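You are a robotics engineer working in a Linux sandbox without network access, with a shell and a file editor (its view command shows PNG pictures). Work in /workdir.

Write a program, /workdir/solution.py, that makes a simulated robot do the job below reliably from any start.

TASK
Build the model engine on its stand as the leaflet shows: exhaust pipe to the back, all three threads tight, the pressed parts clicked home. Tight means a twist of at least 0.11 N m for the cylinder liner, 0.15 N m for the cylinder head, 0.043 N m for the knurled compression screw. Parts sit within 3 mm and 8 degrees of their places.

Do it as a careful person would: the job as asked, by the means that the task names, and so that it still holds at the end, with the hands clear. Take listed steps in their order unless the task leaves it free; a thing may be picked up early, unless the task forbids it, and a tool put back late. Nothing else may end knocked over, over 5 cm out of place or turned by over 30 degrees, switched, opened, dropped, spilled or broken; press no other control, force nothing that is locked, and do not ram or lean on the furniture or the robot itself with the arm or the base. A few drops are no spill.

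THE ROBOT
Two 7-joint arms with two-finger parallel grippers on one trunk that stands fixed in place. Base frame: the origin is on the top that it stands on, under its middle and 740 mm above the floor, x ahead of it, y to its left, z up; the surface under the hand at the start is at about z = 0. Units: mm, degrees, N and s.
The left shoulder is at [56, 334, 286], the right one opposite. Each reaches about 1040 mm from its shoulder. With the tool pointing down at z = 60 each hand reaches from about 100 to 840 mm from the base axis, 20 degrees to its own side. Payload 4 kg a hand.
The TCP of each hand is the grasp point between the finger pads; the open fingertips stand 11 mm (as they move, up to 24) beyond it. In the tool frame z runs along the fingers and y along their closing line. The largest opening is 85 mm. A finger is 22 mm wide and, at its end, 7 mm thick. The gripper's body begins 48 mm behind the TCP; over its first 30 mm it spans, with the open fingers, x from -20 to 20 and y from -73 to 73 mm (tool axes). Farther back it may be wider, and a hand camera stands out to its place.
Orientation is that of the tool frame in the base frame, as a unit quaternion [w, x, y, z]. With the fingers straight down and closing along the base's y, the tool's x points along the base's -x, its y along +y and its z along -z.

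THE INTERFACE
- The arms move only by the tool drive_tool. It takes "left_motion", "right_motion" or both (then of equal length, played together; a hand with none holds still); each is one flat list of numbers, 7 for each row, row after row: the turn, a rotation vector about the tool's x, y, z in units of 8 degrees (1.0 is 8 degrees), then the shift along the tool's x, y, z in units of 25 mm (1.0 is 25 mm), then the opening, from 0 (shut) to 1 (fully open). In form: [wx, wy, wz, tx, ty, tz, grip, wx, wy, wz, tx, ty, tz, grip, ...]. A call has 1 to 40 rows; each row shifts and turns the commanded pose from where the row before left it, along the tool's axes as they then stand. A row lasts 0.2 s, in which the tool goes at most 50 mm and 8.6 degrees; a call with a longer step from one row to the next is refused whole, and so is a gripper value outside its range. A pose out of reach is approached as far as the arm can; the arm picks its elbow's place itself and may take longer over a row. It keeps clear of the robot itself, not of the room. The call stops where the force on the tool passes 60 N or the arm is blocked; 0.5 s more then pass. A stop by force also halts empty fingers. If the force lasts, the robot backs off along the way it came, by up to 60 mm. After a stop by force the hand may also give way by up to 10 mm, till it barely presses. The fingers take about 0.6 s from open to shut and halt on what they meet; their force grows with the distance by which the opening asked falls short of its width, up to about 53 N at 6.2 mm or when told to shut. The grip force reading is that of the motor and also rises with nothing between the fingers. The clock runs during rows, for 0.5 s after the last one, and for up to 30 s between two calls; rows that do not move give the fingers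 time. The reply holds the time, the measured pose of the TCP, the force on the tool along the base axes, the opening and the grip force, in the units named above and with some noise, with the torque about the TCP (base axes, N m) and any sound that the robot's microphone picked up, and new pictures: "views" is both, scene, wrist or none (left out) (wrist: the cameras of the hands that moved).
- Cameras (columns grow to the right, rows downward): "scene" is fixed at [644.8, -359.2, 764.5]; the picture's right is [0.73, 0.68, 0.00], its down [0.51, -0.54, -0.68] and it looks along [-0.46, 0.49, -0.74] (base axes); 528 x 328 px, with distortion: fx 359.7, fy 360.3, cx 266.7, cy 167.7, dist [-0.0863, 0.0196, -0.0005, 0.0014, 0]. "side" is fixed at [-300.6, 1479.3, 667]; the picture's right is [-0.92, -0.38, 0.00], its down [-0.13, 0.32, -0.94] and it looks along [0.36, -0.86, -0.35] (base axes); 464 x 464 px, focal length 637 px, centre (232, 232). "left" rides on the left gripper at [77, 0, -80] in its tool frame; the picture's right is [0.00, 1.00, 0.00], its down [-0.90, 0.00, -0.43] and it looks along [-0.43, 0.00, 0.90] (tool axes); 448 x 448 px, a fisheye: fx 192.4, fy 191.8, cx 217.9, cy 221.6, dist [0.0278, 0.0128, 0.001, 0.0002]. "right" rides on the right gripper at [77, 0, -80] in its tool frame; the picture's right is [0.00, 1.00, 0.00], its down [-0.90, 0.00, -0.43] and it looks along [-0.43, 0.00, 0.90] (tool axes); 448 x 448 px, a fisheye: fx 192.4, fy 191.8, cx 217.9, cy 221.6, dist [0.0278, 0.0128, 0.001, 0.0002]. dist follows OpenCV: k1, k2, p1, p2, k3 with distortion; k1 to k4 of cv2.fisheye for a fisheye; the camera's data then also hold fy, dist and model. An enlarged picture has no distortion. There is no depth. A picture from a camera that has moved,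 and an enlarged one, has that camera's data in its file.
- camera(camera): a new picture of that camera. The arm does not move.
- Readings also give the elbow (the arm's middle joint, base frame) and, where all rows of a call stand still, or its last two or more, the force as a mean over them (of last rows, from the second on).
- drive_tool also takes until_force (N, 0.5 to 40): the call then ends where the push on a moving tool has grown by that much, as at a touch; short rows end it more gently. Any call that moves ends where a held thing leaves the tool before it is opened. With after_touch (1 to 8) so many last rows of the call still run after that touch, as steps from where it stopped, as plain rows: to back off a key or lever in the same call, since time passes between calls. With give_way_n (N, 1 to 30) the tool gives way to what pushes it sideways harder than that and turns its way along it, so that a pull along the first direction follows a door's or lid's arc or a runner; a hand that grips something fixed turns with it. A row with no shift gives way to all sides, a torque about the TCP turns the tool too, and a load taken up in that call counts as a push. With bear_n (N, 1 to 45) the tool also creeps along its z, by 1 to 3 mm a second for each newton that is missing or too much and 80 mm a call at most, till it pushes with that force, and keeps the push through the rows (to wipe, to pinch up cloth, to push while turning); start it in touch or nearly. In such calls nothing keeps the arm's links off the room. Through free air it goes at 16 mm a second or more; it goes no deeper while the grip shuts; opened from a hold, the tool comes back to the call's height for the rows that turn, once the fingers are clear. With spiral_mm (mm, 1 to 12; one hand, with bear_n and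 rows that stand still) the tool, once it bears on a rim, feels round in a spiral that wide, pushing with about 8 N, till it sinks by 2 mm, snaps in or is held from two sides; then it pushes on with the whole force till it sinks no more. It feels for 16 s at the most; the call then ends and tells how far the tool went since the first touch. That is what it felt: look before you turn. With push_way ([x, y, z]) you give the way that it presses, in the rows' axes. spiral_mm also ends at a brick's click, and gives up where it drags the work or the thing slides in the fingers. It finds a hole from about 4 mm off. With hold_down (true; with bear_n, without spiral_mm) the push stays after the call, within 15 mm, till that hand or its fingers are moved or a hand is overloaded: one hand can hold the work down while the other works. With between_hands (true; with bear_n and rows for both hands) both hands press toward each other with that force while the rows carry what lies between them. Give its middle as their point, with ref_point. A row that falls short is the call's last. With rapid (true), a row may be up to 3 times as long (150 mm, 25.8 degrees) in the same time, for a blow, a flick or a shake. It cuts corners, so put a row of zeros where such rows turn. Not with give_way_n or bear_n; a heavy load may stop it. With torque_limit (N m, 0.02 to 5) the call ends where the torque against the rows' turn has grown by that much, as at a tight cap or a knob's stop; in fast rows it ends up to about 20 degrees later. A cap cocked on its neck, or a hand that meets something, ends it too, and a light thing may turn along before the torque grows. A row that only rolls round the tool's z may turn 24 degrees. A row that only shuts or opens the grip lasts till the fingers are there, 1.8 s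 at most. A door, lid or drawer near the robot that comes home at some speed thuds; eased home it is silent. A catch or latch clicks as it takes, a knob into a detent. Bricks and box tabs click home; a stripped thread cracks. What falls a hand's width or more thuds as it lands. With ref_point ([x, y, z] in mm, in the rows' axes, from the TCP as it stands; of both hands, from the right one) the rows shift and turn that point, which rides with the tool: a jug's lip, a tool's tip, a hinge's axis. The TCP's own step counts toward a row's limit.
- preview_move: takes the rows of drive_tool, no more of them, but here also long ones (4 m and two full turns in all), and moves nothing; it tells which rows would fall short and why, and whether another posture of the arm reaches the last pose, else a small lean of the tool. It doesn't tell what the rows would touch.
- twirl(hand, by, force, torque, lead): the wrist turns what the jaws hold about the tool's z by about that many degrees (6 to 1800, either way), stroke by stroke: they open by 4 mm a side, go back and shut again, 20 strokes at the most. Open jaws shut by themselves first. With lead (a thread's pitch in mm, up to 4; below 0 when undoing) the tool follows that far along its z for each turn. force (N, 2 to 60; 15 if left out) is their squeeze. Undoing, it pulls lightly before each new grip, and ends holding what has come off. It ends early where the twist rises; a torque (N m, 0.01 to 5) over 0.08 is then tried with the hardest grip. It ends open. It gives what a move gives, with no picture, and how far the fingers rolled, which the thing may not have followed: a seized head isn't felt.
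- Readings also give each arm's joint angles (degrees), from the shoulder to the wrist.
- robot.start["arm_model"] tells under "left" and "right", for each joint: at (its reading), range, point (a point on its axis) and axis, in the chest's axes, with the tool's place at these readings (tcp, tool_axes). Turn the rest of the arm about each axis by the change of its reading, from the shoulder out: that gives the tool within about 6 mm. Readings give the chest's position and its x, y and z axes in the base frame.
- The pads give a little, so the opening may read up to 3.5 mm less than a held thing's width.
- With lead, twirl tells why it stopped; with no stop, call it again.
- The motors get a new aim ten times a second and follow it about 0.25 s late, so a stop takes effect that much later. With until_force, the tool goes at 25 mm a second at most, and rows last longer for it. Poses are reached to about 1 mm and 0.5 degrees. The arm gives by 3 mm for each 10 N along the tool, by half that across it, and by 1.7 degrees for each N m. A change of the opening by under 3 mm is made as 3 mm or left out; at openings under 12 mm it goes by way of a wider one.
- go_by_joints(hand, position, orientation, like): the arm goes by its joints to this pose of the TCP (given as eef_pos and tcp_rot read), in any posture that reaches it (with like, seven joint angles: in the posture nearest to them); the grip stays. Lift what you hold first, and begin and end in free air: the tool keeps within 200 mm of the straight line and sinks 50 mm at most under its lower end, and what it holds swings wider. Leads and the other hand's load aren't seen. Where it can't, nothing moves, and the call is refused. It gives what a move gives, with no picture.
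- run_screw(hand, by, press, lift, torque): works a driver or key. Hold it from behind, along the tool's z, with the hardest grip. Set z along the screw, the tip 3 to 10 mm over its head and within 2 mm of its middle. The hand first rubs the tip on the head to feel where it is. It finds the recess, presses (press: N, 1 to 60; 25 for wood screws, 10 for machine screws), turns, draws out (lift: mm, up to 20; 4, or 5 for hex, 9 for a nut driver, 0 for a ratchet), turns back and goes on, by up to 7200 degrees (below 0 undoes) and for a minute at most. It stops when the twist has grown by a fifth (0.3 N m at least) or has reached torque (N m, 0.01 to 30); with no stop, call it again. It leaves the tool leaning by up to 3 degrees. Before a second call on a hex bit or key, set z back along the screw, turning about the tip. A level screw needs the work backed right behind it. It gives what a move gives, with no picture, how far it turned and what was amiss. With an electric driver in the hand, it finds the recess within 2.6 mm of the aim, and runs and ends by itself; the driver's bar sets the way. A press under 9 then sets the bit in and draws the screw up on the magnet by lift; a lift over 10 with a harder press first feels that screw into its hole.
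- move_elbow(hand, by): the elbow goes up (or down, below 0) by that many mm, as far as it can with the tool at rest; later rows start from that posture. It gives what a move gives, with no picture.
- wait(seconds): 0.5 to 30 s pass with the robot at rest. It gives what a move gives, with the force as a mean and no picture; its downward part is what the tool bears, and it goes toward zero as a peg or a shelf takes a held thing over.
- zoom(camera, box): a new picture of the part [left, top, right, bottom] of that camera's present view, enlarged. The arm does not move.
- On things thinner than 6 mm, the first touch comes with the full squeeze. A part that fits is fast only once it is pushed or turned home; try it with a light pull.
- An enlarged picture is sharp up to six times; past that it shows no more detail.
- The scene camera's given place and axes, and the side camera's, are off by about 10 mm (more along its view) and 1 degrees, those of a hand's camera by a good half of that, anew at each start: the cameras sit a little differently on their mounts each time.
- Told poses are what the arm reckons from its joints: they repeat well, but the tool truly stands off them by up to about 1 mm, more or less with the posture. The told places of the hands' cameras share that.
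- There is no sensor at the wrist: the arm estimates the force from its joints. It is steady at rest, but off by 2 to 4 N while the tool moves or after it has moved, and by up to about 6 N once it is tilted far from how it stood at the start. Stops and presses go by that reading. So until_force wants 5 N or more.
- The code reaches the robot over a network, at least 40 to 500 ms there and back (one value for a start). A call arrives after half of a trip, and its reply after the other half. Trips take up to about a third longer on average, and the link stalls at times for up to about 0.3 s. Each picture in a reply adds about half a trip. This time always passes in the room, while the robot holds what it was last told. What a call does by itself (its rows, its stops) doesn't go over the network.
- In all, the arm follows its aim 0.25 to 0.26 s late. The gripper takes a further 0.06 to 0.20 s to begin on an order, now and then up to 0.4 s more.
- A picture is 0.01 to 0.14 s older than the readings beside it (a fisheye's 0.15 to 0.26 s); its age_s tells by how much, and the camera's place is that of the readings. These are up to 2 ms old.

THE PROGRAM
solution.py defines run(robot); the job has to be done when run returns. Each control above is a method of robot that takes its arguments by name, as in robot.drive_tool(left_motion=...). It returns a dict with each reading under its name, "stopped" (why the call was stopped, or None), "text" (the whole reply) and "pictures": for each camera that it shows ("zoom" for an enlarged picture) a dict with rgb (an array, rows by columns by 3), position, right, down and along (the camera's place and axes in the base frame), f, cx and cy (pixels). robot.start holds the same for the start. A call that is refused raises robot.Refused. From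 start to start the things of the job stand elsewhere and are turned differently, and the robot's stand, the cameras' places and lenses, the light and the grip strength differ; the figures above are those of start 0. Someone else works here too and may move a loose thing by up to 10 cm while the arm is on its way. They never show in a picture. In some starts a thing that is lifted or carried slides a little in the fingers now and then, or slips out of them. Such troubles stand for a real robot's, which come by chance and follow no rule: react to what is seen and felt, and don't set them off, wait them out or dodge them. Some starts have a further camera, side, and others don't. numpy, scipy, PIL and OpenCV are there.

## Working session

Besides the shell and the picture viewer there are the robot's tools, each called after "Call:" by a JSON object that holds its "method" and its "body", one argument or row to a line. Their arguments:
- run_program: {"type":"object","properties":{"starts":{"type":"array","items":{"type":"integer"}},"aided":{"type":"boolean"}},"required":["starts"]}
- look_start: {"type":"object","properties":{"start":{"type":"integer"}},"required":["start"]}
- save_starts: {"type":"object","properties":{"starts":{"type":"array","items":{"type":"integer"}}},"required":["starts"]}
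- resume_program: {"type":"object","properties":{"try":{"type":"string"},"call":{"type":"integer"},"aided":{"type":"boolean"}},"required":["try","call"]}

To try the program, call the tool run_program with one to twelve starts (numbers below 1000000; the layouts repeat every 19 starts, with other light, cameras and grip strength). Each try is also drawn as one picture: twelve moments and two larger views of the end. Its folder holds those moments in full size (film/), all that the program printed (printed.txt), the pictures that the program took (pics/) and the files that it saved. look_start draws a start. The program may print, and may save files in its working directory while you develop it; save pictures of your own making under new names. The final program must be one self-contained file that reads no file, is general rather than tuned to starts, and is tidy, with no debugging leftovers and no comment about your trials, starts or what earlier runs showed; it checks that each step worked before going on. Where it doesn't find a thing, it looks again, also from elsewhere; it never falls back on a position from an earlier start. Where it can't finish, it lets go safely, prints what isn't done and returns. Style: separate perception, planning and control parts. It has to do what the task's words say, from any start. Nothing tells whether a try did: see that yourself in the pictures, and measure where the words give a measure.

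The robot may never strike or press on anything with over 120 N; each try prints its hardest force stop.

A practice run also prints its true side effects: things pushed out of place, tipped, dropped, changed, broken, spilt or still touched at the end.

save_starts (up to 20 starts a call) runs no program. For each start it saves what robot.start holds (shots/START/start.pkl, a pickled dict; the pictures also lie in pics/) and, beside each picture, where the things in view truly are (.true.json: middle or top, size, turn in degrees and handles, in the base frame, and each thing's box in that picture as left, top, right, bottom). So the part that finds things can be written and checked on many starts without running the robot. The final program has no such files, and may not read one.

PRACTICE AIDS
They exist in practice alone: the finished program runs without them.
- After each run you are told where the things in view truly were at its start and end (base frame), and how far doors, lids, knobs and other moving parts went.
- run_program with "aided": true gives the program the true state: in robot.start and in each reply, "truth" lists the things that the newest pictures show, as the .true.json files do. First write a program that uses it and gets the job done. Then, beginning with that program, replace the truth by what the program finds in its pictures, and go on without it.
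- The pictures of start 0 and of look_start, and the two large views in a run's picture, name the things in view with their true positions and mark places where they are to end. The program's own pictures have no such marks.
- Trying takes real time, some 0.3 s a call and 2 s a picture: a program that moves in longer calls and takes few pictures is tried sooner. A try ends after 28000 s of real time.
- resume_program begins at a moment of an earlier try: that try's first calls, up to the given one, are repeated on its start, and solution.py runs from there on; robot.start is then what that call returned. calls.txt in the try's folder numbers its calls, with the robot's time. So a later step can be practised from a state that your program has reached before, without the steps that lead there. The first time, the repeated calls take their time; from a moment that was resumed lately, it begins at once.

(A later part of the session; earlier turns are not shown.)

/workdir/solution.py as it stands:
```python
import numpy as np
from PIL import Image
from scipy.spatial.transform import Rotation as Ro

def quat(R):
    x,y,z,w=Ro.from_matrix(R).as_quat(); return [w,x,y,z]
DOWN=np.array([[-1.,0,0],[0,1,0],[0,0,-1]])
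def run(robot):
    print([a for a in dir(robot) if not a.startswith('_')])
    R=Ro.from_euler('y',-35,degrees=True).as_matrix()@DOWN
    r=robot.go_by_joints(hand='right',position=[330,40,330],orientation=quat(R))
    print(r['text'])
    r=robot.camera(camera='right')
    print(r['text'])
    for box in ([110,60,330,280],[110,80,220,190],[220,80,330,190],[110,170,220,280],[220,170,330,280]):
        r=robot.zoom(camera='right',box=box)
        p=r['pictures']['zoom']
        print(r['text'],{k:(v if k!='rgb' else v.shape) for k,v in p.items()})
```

Call:
{"method": "run_program", "body": {
  "starts": [0]
}}

```text
start 0: the program ran to its end; ended at 7 s after 7 calls; force stops 0; side effects: none; picture: runs/002_start0/film.png
truly, at the start (base frame, mm): exhaust ring middle [215.0, 337.0, 21.0], turned -55.0 degrees; finned jacket middle [341.0, 118.0, 26.0], turned 62.0 degrees; fuel tank middle [335.0, -57.0, 45.0], turned 92.0 degrees; cylinder liner middle [125.0, 27.0, 23.0], turned 166.0 degrees; contra piston middle [320.0, 330.0, 23.0], turned -90.0 degrees; cylinder head middle [123.0, -198.0, 12.0], turned -132.0 degrees; knurled compression screw middle [325.0, -220.0, 29.0], turned -90.0 degrees; intake venturi middle [362.0, 48.0, 23.0], turned -70.0 degrees; air filter middle [416.0, -82.0, 14.0], turned -53.0 degrees; tank cap middle [271.0, -238.0, 22.0], turned 167.0 degrees; model engine leaflet middle [540.0, 59.0, 133.0], turned -97.0 degrees; engine crankcase middle [225.0, 60.0, 59.0], turned -90.0 degrees; engine board middle [265.0, 60.0, 15.0], turned -90.0 degrees
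truly, at the end (base frame, mm): exhaust ring middle [215.0, 337.0, 21.0], turned -55.0 degrees; finned jacket middle [341.0, 118.0, 26.0], turned 62.0 degrees; fuel tank middle [335.0, -57.0, 45.0], turned 92.0 degrees; cylinder liner middle [125.0, 27.0, 23.0], turned 166.0 degrees; contra piston middle [320.0, 330.0, 23.0], turned -90.0 degrees; cylinder head middle [123.0, -198.0, 12.0], turned -132.0 degrees; knurled compression screw middle [325.0, -220.0, 29.0], turned -90.0 degrees; intake venturi middle [362.0, 48.0, 23.0], turned -70.0 degrees; air filter middle [416.0, -82.0, 14.0], turned -53.0 degrees; tank cap middle [271.0, -238.0, 22.0], turned 167.0 degrees; engine crankcase middle [225.0, 60.0, 59.0], turned -90.0 degrees; model engine leaflet middle [540.0, 59.0, 133.0], turned -97.0 degrees; engine board middle [265.0, 60.0, 15.0], turned -90.0 degrees
['Refused', 'start']
clock: 3.4
left_eef_pos: [452.8, 301.1, 312.0]
left_tcp_rot: [0.001, 0.0, 1.0, 0.0]
left_force: [0.0, 0.1, -0.1]
left_wrist_torque: [-0.02, 0.03, -0.03]
left_width: 85.1
left_grasp_force: 0.1
left_joint angles: [-44.6, 28.9, -75.8, 90.3, 28.2, 82.9, 146.9]
left_elbow: [193.8, 475.9, 657.0]
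right_eef_pos: [330.0, 40.3, 329.6]
right_tcp_rot: [0.301, 0.002, 0.954, 0.0]
right_force: [0.9, 1.1, -0.7]
right_wrist_torque: [-0.15, -0.02, -0.12]
right_width: 85.1
right_grasp_force: 0.0
right_joint angles: [68.8, 12.6, -8.7, 98.8, 40.0, 66.1, 86.7]
right_elbow: [98.1, -247.1, 697.0]
chest position: [0.0, -0.1, 285.9]
chest axes: [[1.0, 0.0, 0.0], [0.0, 1.0, 0.0], [0.0, 0.0, 1.0]]
taken
1.39 times; it has an f, cx and cy of its own {'position': array([221.3,  41. , 351.4]), 'right': array([0.0024, 1.    , 0.0015]), 'down': array([ 0.4916, -0.0024,  0.8709]), 'along': array([ 0.8709, -0.0013, -0.4916]), 'f': 267.8, 'cx': 218.3, 'cy': 342.8, 'age_s': 0.212, 'rgb': (448, 448, 3)}
2.79 times; it has an f, cx and cy of its own {'position': array([221.3,  41. , 351.4]), 'right': array([0.0025, 1.    , 0.0015]), 'down': array([ 0.4915, -0.0025,  0.8709]), 'along': array([ 0.8709, -0.0013, -0.4915]), 'f': 536.2, 'cx': 424.2, 'cy': 536.8, 'age_s': 0.216, 'rgb': (448, 448, 3)}
2.75 times; it has an f, cx and cy of its own {'position': array([221.3,  41. , 351.4]), 'right': array([0.0025, 1.    , 0.0014]), 'down': array([ 0.4915, -0.0024,  0.8709]), 'along': array([ 0.8709, -0.0014, -0.4916]), 'f': 529.7, 'cx': 9.5, 'cy': 535.8, 'age_s': 0.208, 'rgb': (448, 448, 3)}
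3.57 times; it has an f, cx and cy of its own {'position': array([221.3,  41. , 351.4]), 'right': array([0.0025, 1.    , 0.0014]), 'down': array([ 0.4916, -0.0024,  0.8709]), 'along': array([ 0.8709, -0.0014, -0.4916]), 'f': 686.1, 'cx': 439.7, 'cy': 209.2, 'age_s': 0.225, 'rgb': (448, 448, 3)}
3.52 times; it has an f, cx and cy of its own {'position': array([221.3,  41. , 351.4]), 'right': array([0.0024, 1.    , 0.0014]), 'down': array([ 0.4916, -0.0024,  0.8708]), 'along': array([ 0.8708, -0.0014, -0.4916]), 'f': 678.2, 'cx': -7.5, 'cy': 209.1, 'age_s': 0.206, 'rgb': (448, 448, 3)}
```

```bash
cd /workdir; ls -R runs/002_start0; cat runs/002_start0/calls.txt; cat runs/002_start0/printed.txt | tail -3
```

```text
runs/002_start0:
calls.txt
film
film.png
pics
printed.txt
solution.py

runs/002_start0/film:
00_0s.png
01_0s.png
02_0s.png
03_5s.png
04_5s.png
05_5s.png
06_5s.png
07_5s.png
08_5s.png
09_7s.png
10_7s.png
11_7s.png

runs/002_start0/pics:
000_left.json
000_left.png
000_right.json
000_right.png
000_scene.json
000_scene.png
000_side.json
000_side.png
002_right.json
002_right.png
003_zoom.json
003_zoom.png
004_zoom.json
004_zoom.png
005_zoom.json
005_zoom.png
007_zoom.json
007_zoom.png
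008_zoom.json
008_zoom.png
1 3.4 s go_by_joints
2 3.8 s camera
3 4.3 s zoom
4 4.9 s zoom
5 5.3 s zoom
6 5.8 s zoom
7 6.4 s zoom
2.75 times; it has an f, cx and cy of its own {'position': array([221.3,  41. , 351.4]), 'right': array([0.0025, 1.    , 0.0014]), 'down': array([ 0.4915, -0.0024,  0.8709]), 'along': array([ 0.8709, -0.0014, -0.4916]), 'f': 529.7, 'cx': 9.5, 'cy': 535.8, 'age_s': 0.208, 'rgb': (448, 448, 3)}
3.57 times; it has an f, cx and cy of its own {'position': array([221.3,  41. , 351.4]), 'right': array([0.0025, 1.    , 0.0014]), 'down': array([ 0.4916, -0.0024,  0.8709]), 'along': array([ 0.8709, -0.0014, -0.4916]), 'f': 686.1, 'cx': 439.7, 'cy': 209.2, 'age_s': 0.225, 'rgb': (448, 448, 3)}
3.52 times; it has an f, cx and cy of its own {'position': array([221.3,  41. , 351.4]), 'right': array([0.0024, 1.    , 0.0014]), 'down': array([ 0.4916, -0.0024,  0.8708]), 'along': array([ 0.8708, -0.0014, -0.4916]), 'f': 678.2, 'cx': -7.5, 'cy': 209.1, 'age_s': 0.206, 'rgb': (448, 448, 3)}
```

View /workdir/runs/002_start0/film.png

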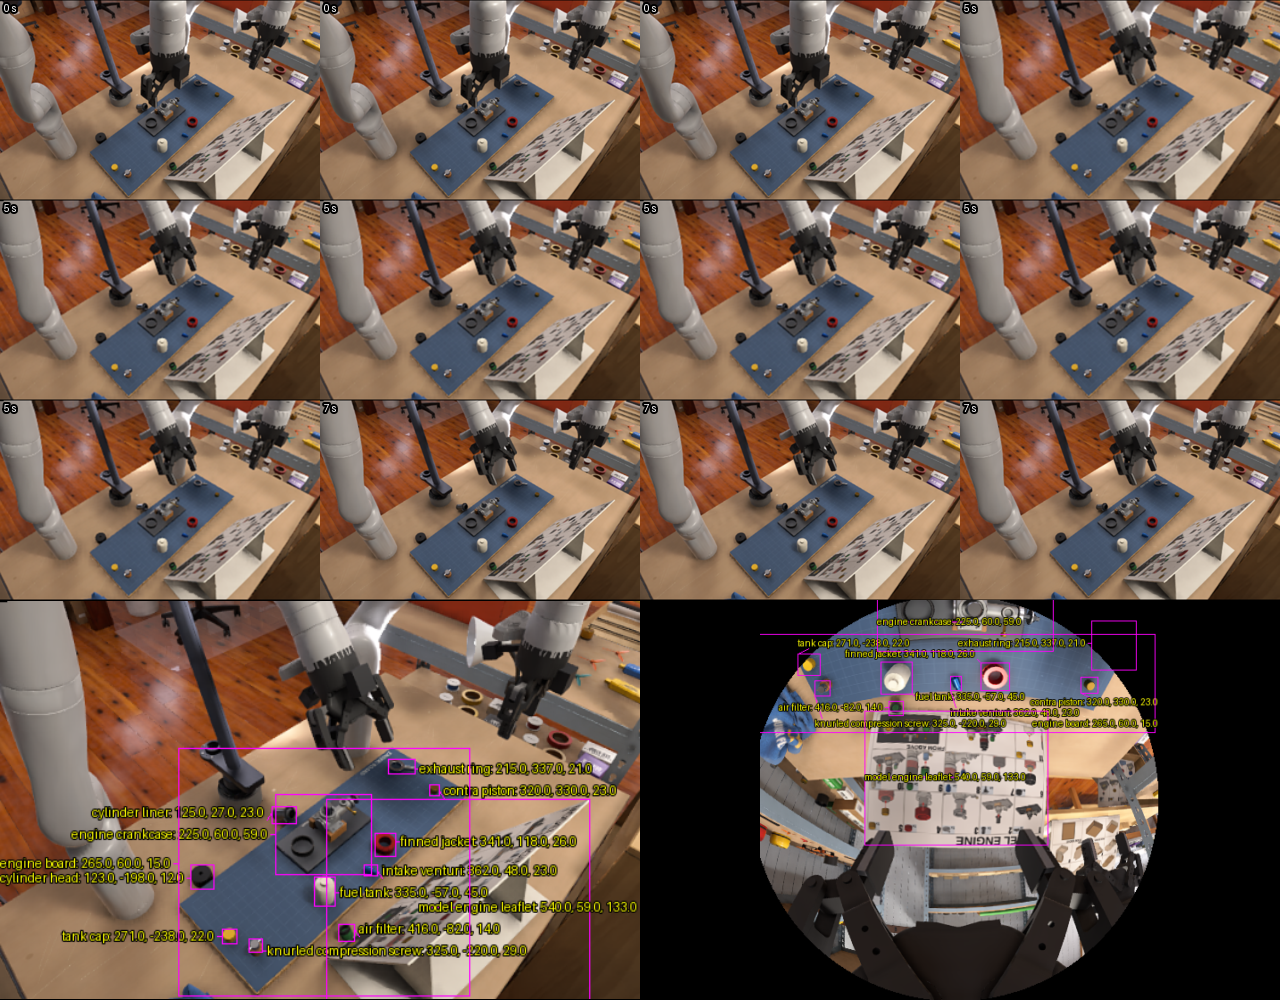

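```bash
cd /workdir; python3 -c "
from PIL import Image
d='runs/002_start0/pics/'
im=Image.new('RGB',(896,896))
for i,n in enumerate(['004','005','007','008']):
    im.paste(Image.open(d+n+'_zoom.png'),((i%2)*448,(i//2)*448))
im.rotate(180).resize((1344,1344),Image.LANCZOS).save('/tmp/v.png')"
```

```text
(no output)
```

View /tmp/v.png

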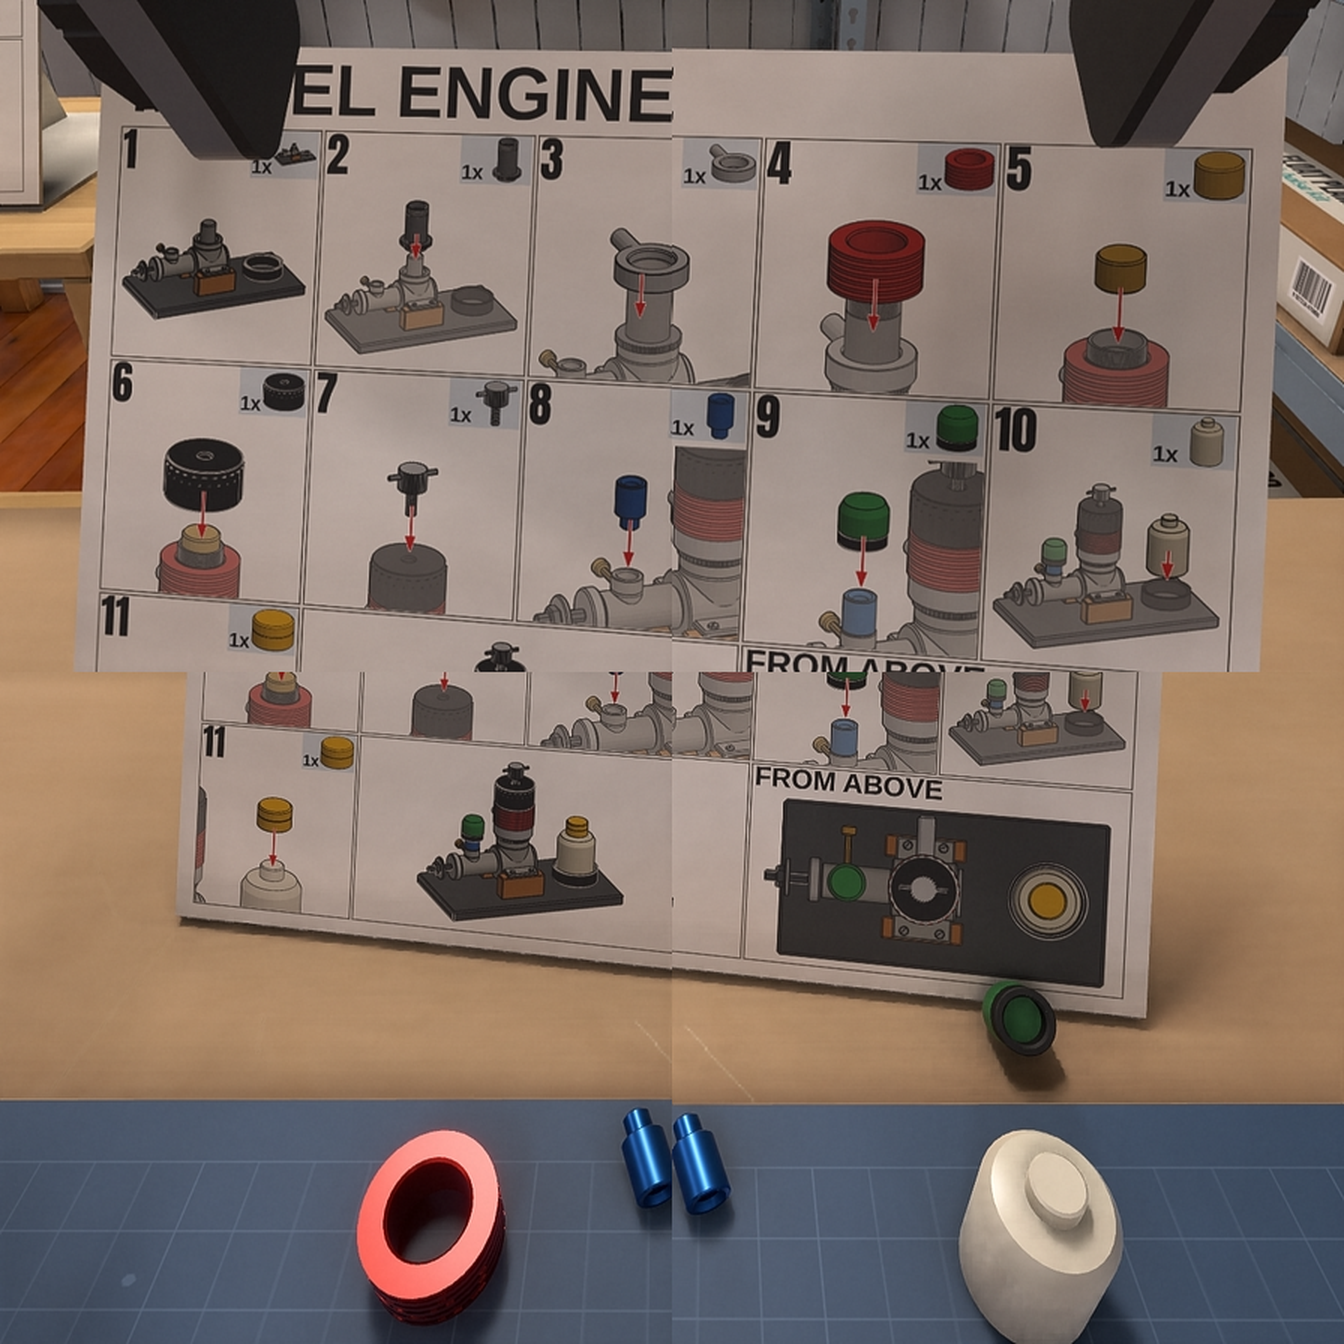

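```bash
mkdir -p /workdir/dev; cd /workdir; cat > dev/base0.py <<'EOF'
import numpy as np, cv2, pickle, json
from PIL import Image
from scipy.spatial.transform import Rotation as Ro
np.set_printoptions(precision=2,suppress=True)
def quat(R):
    x,y,z,w=Ro.from_matrix(R).as_quat(); return [float(w),float(x),float(y),float(z)]
def qmat(q):
    return Ro.from_quat([q[1],q[2],q[3],q[0]]).as_matrix()
DOWN=np.array([[-1.,0,0],[0,1,0],[0,0,-1]])
def rot(axis,deg):
    a={'x':(1,0,0),'y':(0,1,0),'z':(0,0,1)}[axis] if isinstance(axis,str) else axis
    a=np.array(a,float); return Ro.from_rotvec(a/np.linalg.norm(a)*np.radians(deg)).as_matrix()
CAMP=np.array([77,0,-80.]); CAMA=np.array([-0.431,0,0.902])
class Arm:
    def __init__(s,robot,hand):
        s.r=robot; s.h=hand; s.up(robot.start); s.g=1.0
    def up(s,r):
        s.last=r; s.p=np.array(r[s.h+'_eef_pos'],float); s.R=qmat(r[s.h+'_tcp_rot']); return r
    def rows(s,p,R,g,step=30,turn=8,n=None):
        rv=Ro.from_matrix(s.R.T@R).as_rotvec()
        if n is None: n=int(max(1,np.ceil(np.linalg.norm(p-s.p)/step),np.ceil(np.degrees(np.linalg.norm(rv))/turn)))
        out=[];Rc=s.R.copy();d=(p-s.p)/n
        for i in range(n):
            out.append(list(np.degrees(rv/n)/8)+list(Rc.T@d/25)+[g]); Rc=Rc@Ro.from_rotvec(rv/n).as_matrix()
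        return out
    def drive(s,rows,**k):
        for i in range(0,len(rows),40):
            r=s.up(s.r.drive_tool(**{s.h+'_motion':[float(x) for row in rows[i:i+40] for x in row]},**k))
            if r['stopped']: print('STOP',r['stopped']); break
        return r
    def move(s,p,R=None,g=None,step=30,turn=8,**k):
        if g is not None: s.g=g
        if R is None: R=s.R
        return s.drive(s.rows(np.array(p,float),R,s.g,step,turn),**k)
    def joints(s,p,R,**k):
        return s.up(s.r.go_by_joints(hand=s.h,position=[float(x) for x in p],orientation=quat(R),**k))
    def grip(s,g):
        s.g=g; return s.drive([[0]*6+[g]])
    def campose(s,target,dist,R):
        return np.array(target,float)-R@(CAMA*dist+CAMP)
    def zoom(s,target,rad):
        c=s.p+s.R@CAMP; d=s.R.T@(np.array(target,float)-c)
        v=np.array([d[1],-0.902*d[0]-0.431*d[2],d@CAMA])
        cam=s.r.start['pictures'][s.h]
        th=np.arctan2(np.hypot(v[0],v[1]),v[2]); rr=np.hypot(v[0],v[1])+1e-9
        u=cam['cx']+cam['f']*th*v[0]/rr; w=cam['cy']+cam['f']*th*v[1]/rr
        h=cam['f']*np.arctan(rad/np.linalg.norm(v))
        r=s.r.zoom(camera=s.h,box=[int(round(x)) for x in (u-h,w-h,u+h,w+h)])
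        return r['pictures']['zoom']
def truth(r):
    return {t['name']:t for t in r['truth']} if isinstance(r['truth'],list) else r['truth']
EOF
cat > /tmp/t.py <<'EOF'
def run(robot):
    print(type(robot.start['truth']))
    T=truth(robot.start)
    L=Arm(robot,'left');Rr=Arm(robot,'right')
    out={}
    def shot(A,name,target,rad,R,dist=170):
        p=A.campose(target,dist,R)
        A.move([A.p[0],A.p[1],max(A.p[2],200)])
        A.move([p[0],p[1],max(p[2],200)],R)
        A.move(p,R)
        A.move(p,R)
        z=A.zoom(target,rad); out[name]=z
        print(name,p,A.p,z['f'])
        Image.fromarray(z['rgb']).save(name+'.png')
    L.move([400,450,330])
    Rv=rot('y',25.5)@DOWN
    Ro1=rot('y',-20)@DOWN
    c=np.array(T['engine crankcase']['centre'])
    shot(Rr,'case_top',c,120,Rv,300)
    shot(Rr,'case_top1',c+[0,10,20],45,Rv,220)
    shot(Rr,'case_top2',c+[0,60,0],45,Rv,220)
    shot(Rr,'case_top3',c+[0,-60,-20],45,Rv,220)
    shot(Rr,'case_obl',c+[0,10,10],55,Ro1,220)
    shot(Rr,'case_obl2',c+[0,60,0],45,Ro1,220)
    shot(Rr,'case_obl3',c+[0,-60,-20],45,Ro1,220)
    for n in ['knurled compression screw','tank cap','fuel tank','intake venturi','finned jacket']:
        c=T[n]['centre'];s=max(T[n]['size'])*0.7
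        shot(Rr,n.split()[-1]+'_obl',c,s,rot('y',-15)@DOWN,200)
    for n in ['cylinder head','cylinder liner']:
        c=T[n]['centre'];s=max(T[n]['size'])*0.7
        shot(Rr,n.split()[-1]+'_obl',c,s,rot('z',180)@rot('y',0)@DOWN if 0 else rot('y',25.5)@DOWN,260)
    Rr.move([350,-300,330],DOWN)
    for n in ['exhaust ring','contra piston']:
        c=T[n]['centre'];s=max(T[n]['size'])*0.8
        shot(L,n.split()[-1]+'_top',c,s,Rv,200)
        shot(L,n.split()[-1]+'_obl',c,s,rot('y',-15)@DOWN,200)
    pickle.dump(out,open('out.pkl','wb'))
EOF
cat dev/base0.py /tmp/t.py > solution.py
```

```text
(no output)
```

Call:
{"method": "run_program", "body": {
  "starts": [0],
  "aided": true
}}

```text
start 0: the program ran to its end; ended at 121 s after 92 calls; force stops 0; side effects: none; picture: runs/003_start0/film.png
truly, at the start (base frame, mm): exhaust ring middle [215.0, 337.0, 21.0], turned -55.0 degrees; finned jacket middle [341.0, 118.0, 26.0], turned 62.0 degrees; fuel tank middle [335.0, -57.0, 45.0], turned 92.0 degrees; cylinder liner middle [125.0, 27.0, 23.0], turned 166.0 degrees; contra piston middle [320.0, 330.0, 23.0], turned -90.0 degrees; cylinder head middle [123.0, -198.0, 12.0], turned -132.0 degrees; knurled compression screw middle [325.0, -220.0, 29.0], turned -90.0 degrees; intake venturi middle [362.0, 48.0, 23.0], turned -70.0 degrees; air filter middle [416.0, -82.0, 14.0], turned -53.0 degrees; tank cap middle [271.0, -238.0, 22.0], turned 167.0 degrees; model engine leaflet middle [540.0, 59.0, 133.0], turned -97.0 degrees; engine crankcase middle [225.0, 60.0, 59.0], turned -90.0 degrees; engine board middle [265.0, 60.0, 15.0], turned -90.0 degrees
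truly, at the end (base frame, mm): exhaust ring middle [215.0, 337.0, 21.0], turned -55.0 degrees; finned jacket middle [341.0, 118.0, 26.0], turned 62.0 degrees; fuel tank middle [335.0, -57.0, 45.0], turned 92.0 degrees; cylinder liner middle [125.0, 27.0, 23.0], turned 166.0 degrees; contra piston middle [320.0, 330.0, 23.0], turned -90.0 degrees; cylinder head middle [123.0, -198.0, 12.0], turned -132.0 degrees; knurled compression screw middle [325.0, -220.0, 29.0], turned -90.0 degrees; intake venturi middle [362.0, 48.0, 23.0], turned -70.0 degrees; air filter middle [416.0, -82.0, 14.0], turned -53.0 degrees; tank cap middle [271.0, -238.0, 22.0], turned 167.0 degrees; engine crankcase middle [225.0, 60.0, 59.0], turned -90.0 degrees; engine board middle [265.0, 60.0, 15.0], turned -90.0 degrees; club t-shirt middle [394.0, -415.0, 35.0], its own corners (two of the hem, then the upper outer ends) [[313.0, -411.0, 2.0], [389.0, -392.0, 1.0], [410.0, -513.0, 1.0], [333.0, -342.0, 3.0]], the middle of its top edge [485.0, -468.0, 2.0], 17% lying open; model engine leaflet middle [540.0, 59.0, 133.0], turned -97.0 degrees
<class 'list'>
case_top [259.85  60.   253.55] [260.1  60.1 253.7] 535.8
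case_top1 [259.91  70.   193.57] [259.9  70.5 193.8] 1071.7
case_top2 [259.91 120.   173.57] [260.6 119.9 173.7] 1076.6
case_top3 [259.91   0.   153.57] [260.5   0.6 154.3] 1073.3
case_obl [167.75  70.   174.2 ] [167.6  70.1 173.9] 880.7
case_obl2 [167.75 120.   164.2 ] [167.8 119.5 164. ] 1071.7
case_obl3 [167.75   0.   144.2 ] [167.9  -0.  143.9] 1071.7
screw_obl [ 290.13 -220.    123.6 ] [ 291.3 -219.7  125.2] 1671.3
cap_obl [ 236.13 -238.    116.6 ] [ 237.1 -237.2  179.6] 1671.3
tank_obl [300.13 -57.   139.6 ] [300.5 -57.1 140.1] 1073.3
venturi_obl [327.13  48.   117.6 ] [327.3  47.3 117.7] 1671.3
jacket_obl [306.13 118.   120.6 ] [306.2 118.6 121.6] 1441.3
head_obl [ 157.88 -198.    166.56] [ 158.2 -198.4  166.9] 1671.3
liner_obl [159.88  27.   177.56] [160.1  26.  179.2] 1602.5
STOP stopped in row 14 (right hand): the arm was blocked (upper arm on something outside); the commanded pose is now the measured one
ring_top [249.92 337.   115.58] [250.5 337.2 116. ] 814.3
ring_obl [180.13 337.   115.6 ] [214.2 335.9 199.8] 1105.4
piston_top [354.92 330.   117.58] [354.8 330.1 117.8] 1671.3
piston_obl [285.13 330.   117.6 ] [286.6 329.6 169.4] 1671.3
```

```bash
cd /workdir; ls runs/003_start0 runs/003_start0/*/ | head -80; cat > dev/mont.py <<'EOF'
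import sys
from PIL import Image, ImageDraw
def mont(files,out='/tmp/v.png',cols=3,size=448,rot=0):
    n=len(files);rows=(n+cols-1)//cols
    im=Image.new('RGB',(cols*size,rows*size))
    for i,f in enumerate(files):
        a=Image.open(f).convert('RGB') if isinstance(f,str) else Image.fromarray(f)
        if rot: a=a.rotate(rot)
        k=size/max(a.size); a=a.resize((int(a.size[0]*k),int(a.size[1]*k)),Image.LANCZOS)
        if isinstance(f,str): ImageDraw.Draw(a).text((3,3),f.split('/')[-1],fill=(255,255,0))
        im.paste(a,((i%cols)*size,(i//cols)*size))
    im.save(out)
if __name__=='__main__':
    mont(sys.argv[3:],cols=int(sys.argv[1]),size=int(sys.argv[2]))
EOF
cd runs/003_start0; python3 ../../dev/mont.py 3 448 case_*.png
```

```text
runs/003_start0:
calls.txt
cap_obl.png
case_obl.png
case_obl2.png
case_obl3.png
case_top.png
case_top1.png
case_top2.png
case_top3.png
film
film.png
head_obl.png
jacket_obl.png
liner_obl.png
out.pkl
pics
piston_obl.png
piston_top.png
printed.txt
ring_obl.png
ring_top.png
screw_obl.png
solution.py
tank_obl.png
venturi_obl.png

runs/003_start0/film/:
00_0s.png
01_11s.png
02_23s.png
03_33s.png
04_45s.png
05_57s.png
06_63s.png
07_75s.png
08_88s.png
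09_101s.png
10_113s.png
11_121s.png

runs/003_start0/pics/:
000_left.json
000_left.png
000_right.json
000_right.png
000_scene.json
000_scene.png
000_side.json
000_side.png
007_zoom.json
007_zoom.png
013_zoom.json
013_zoom.png
019_zoom.json
019_zoom.png
025_zoom.json
025_zoom.png
031_zoom.json
031_zoom.png
037_zoom.json
037_zoom.png
043_zoom.json
043_zoom.png
050_zoom.json
050_zoom.png
056_zoom.json
056_zoom.png
062_zoom.json
062_zoom.png
068_zoom.json
068_zoom.png
074_zoom.json
074_zoom.png
080_zoom.json
080_zoom.png
086_zoom.json
086_zoom.png
094_zoom.json
094_zoom.png
```

View /tmp/v.png

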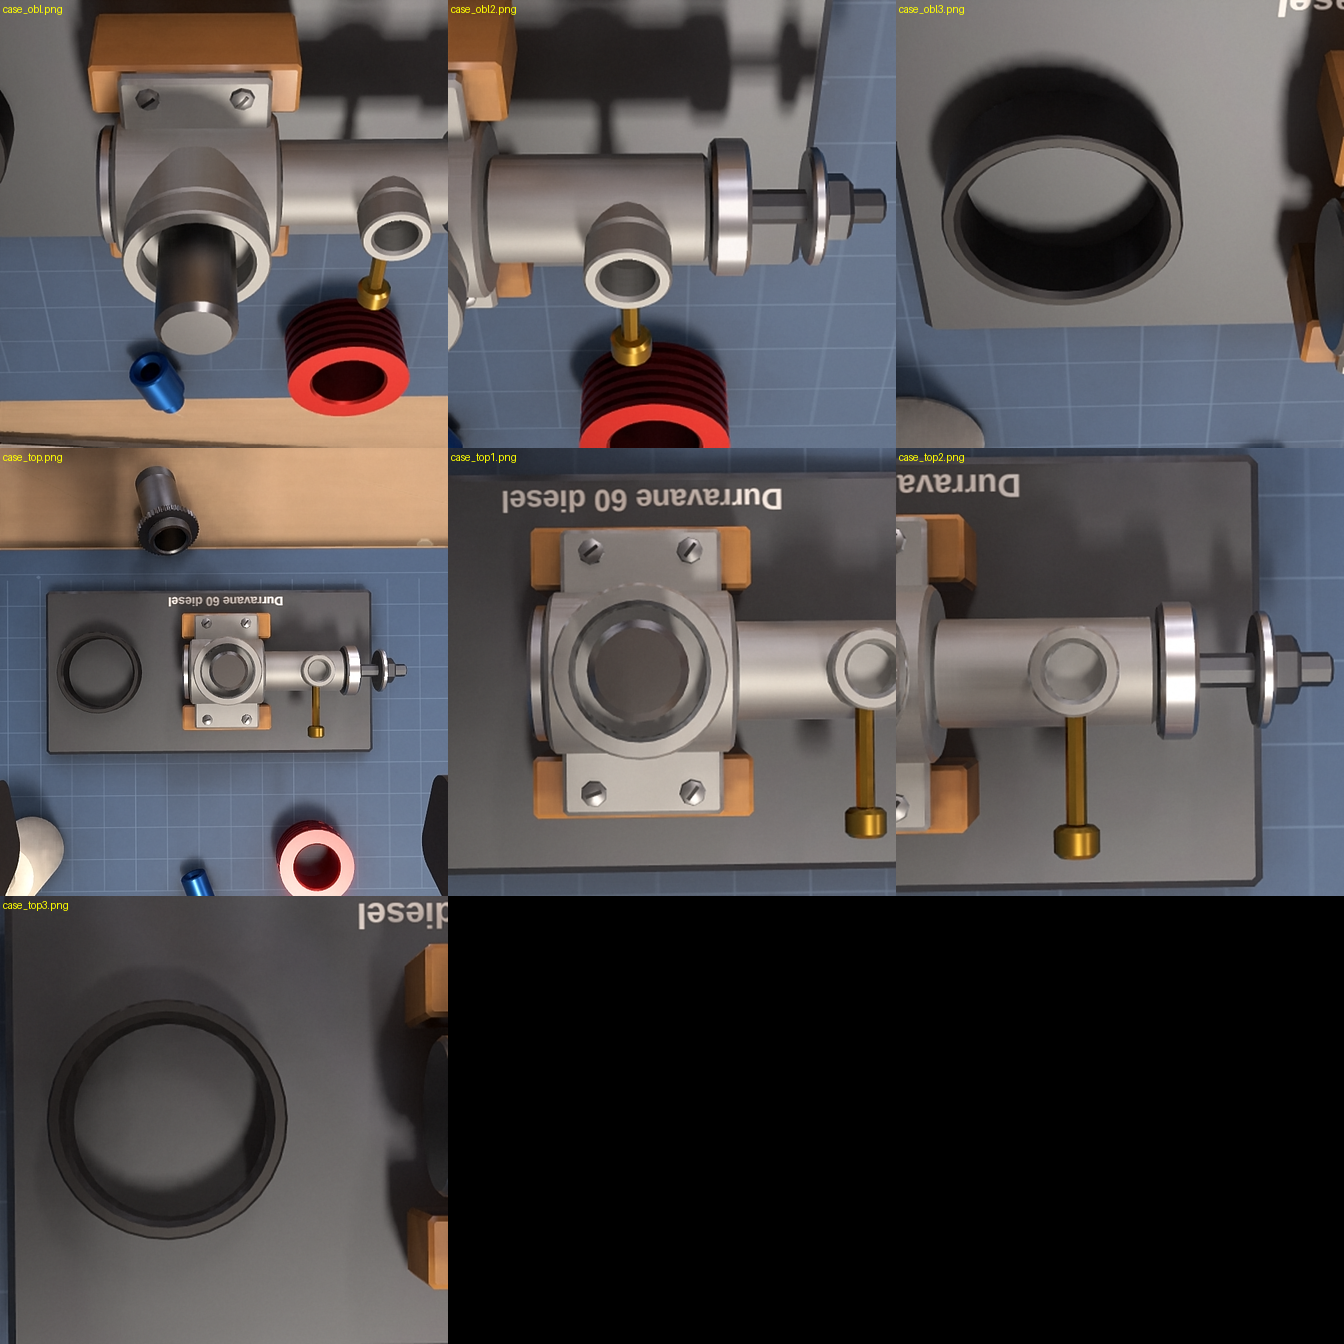

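```bash
cd /workdir/runs/003_start0; python3 ../../dev/mont.py 4 360 cap_obl.png head_obl.png jacket_obl.png liner_obl.png piston_obl.png piston_top.png ring_obl.png ring_top.png screw_obl.png tank_obl.png venturi_obl.png film/09_101s.png
```

```text
(no output)
```

View /tmp/v.png

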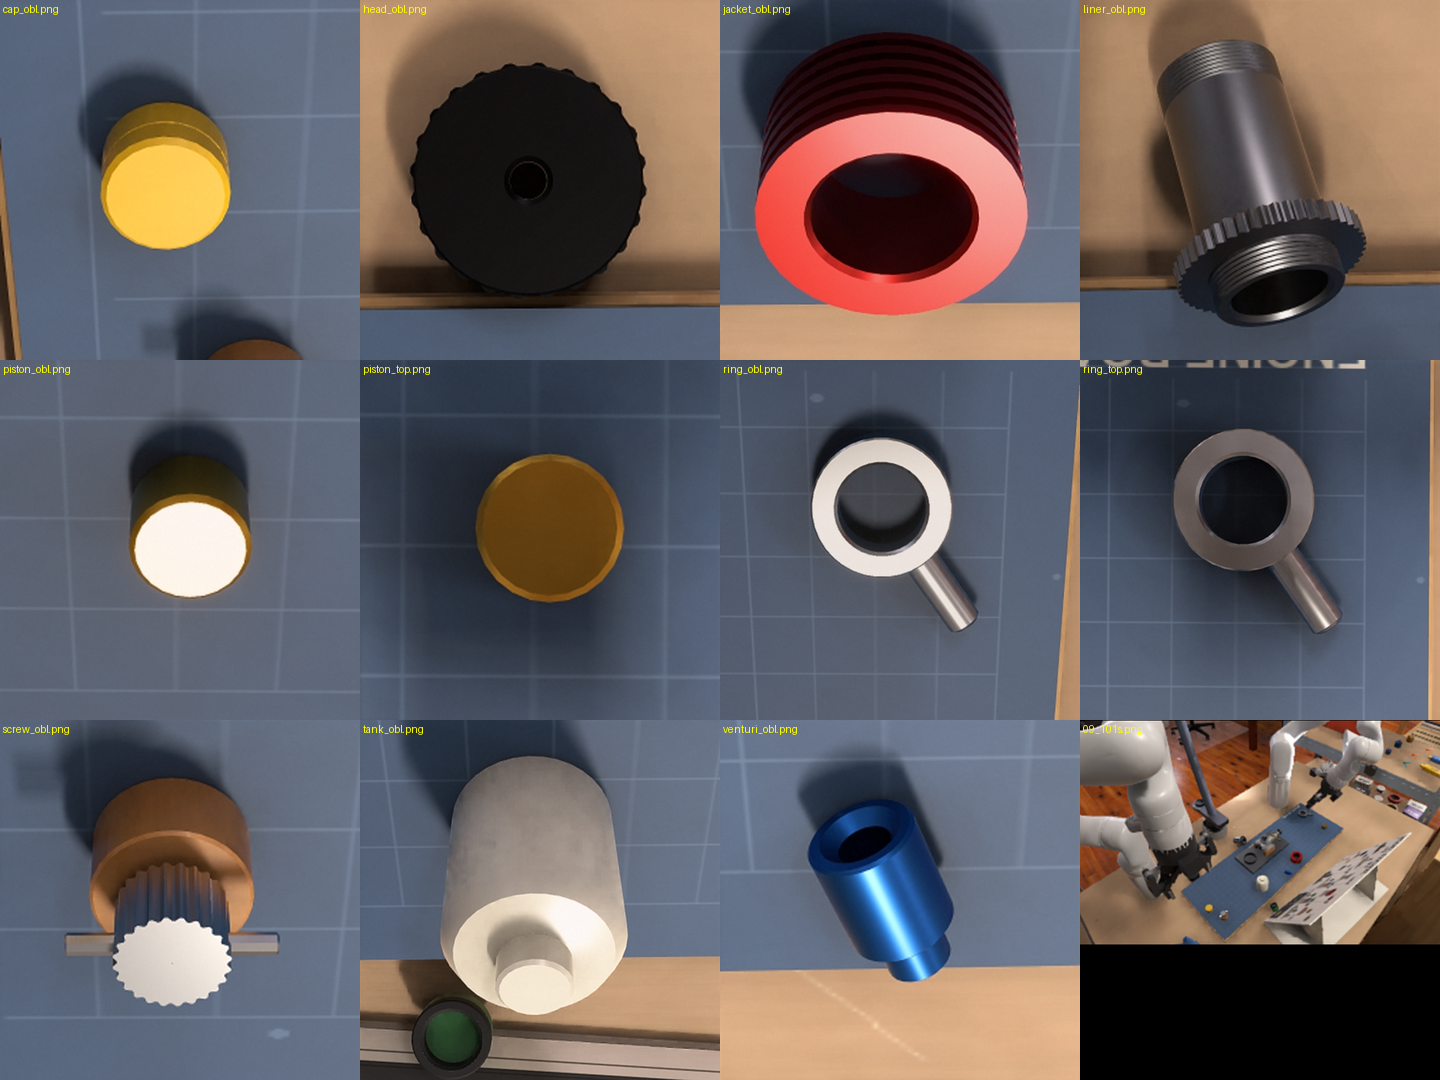

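```bash
cd /workdir; python3 - <<'EOF'
from PIL import Image, ImageDraw
im=Image.new('RGB',(528*3,328*4))
for i,s in enumerate([0,1,2,3,4,7,8,10,11,12,16,17]):
    a=Image.open(f'shots/{s}/pics/000_scene.png').convert('RGB'); ImageDraw.Draw(a).text((3,3),str(s)+str(a.size),fill=(255,255,0))
    im.paste(a,((i%3)*528,(i//3)*328))
im.save('/tmp/v.png')
EOF
```

```text
(no output)
```

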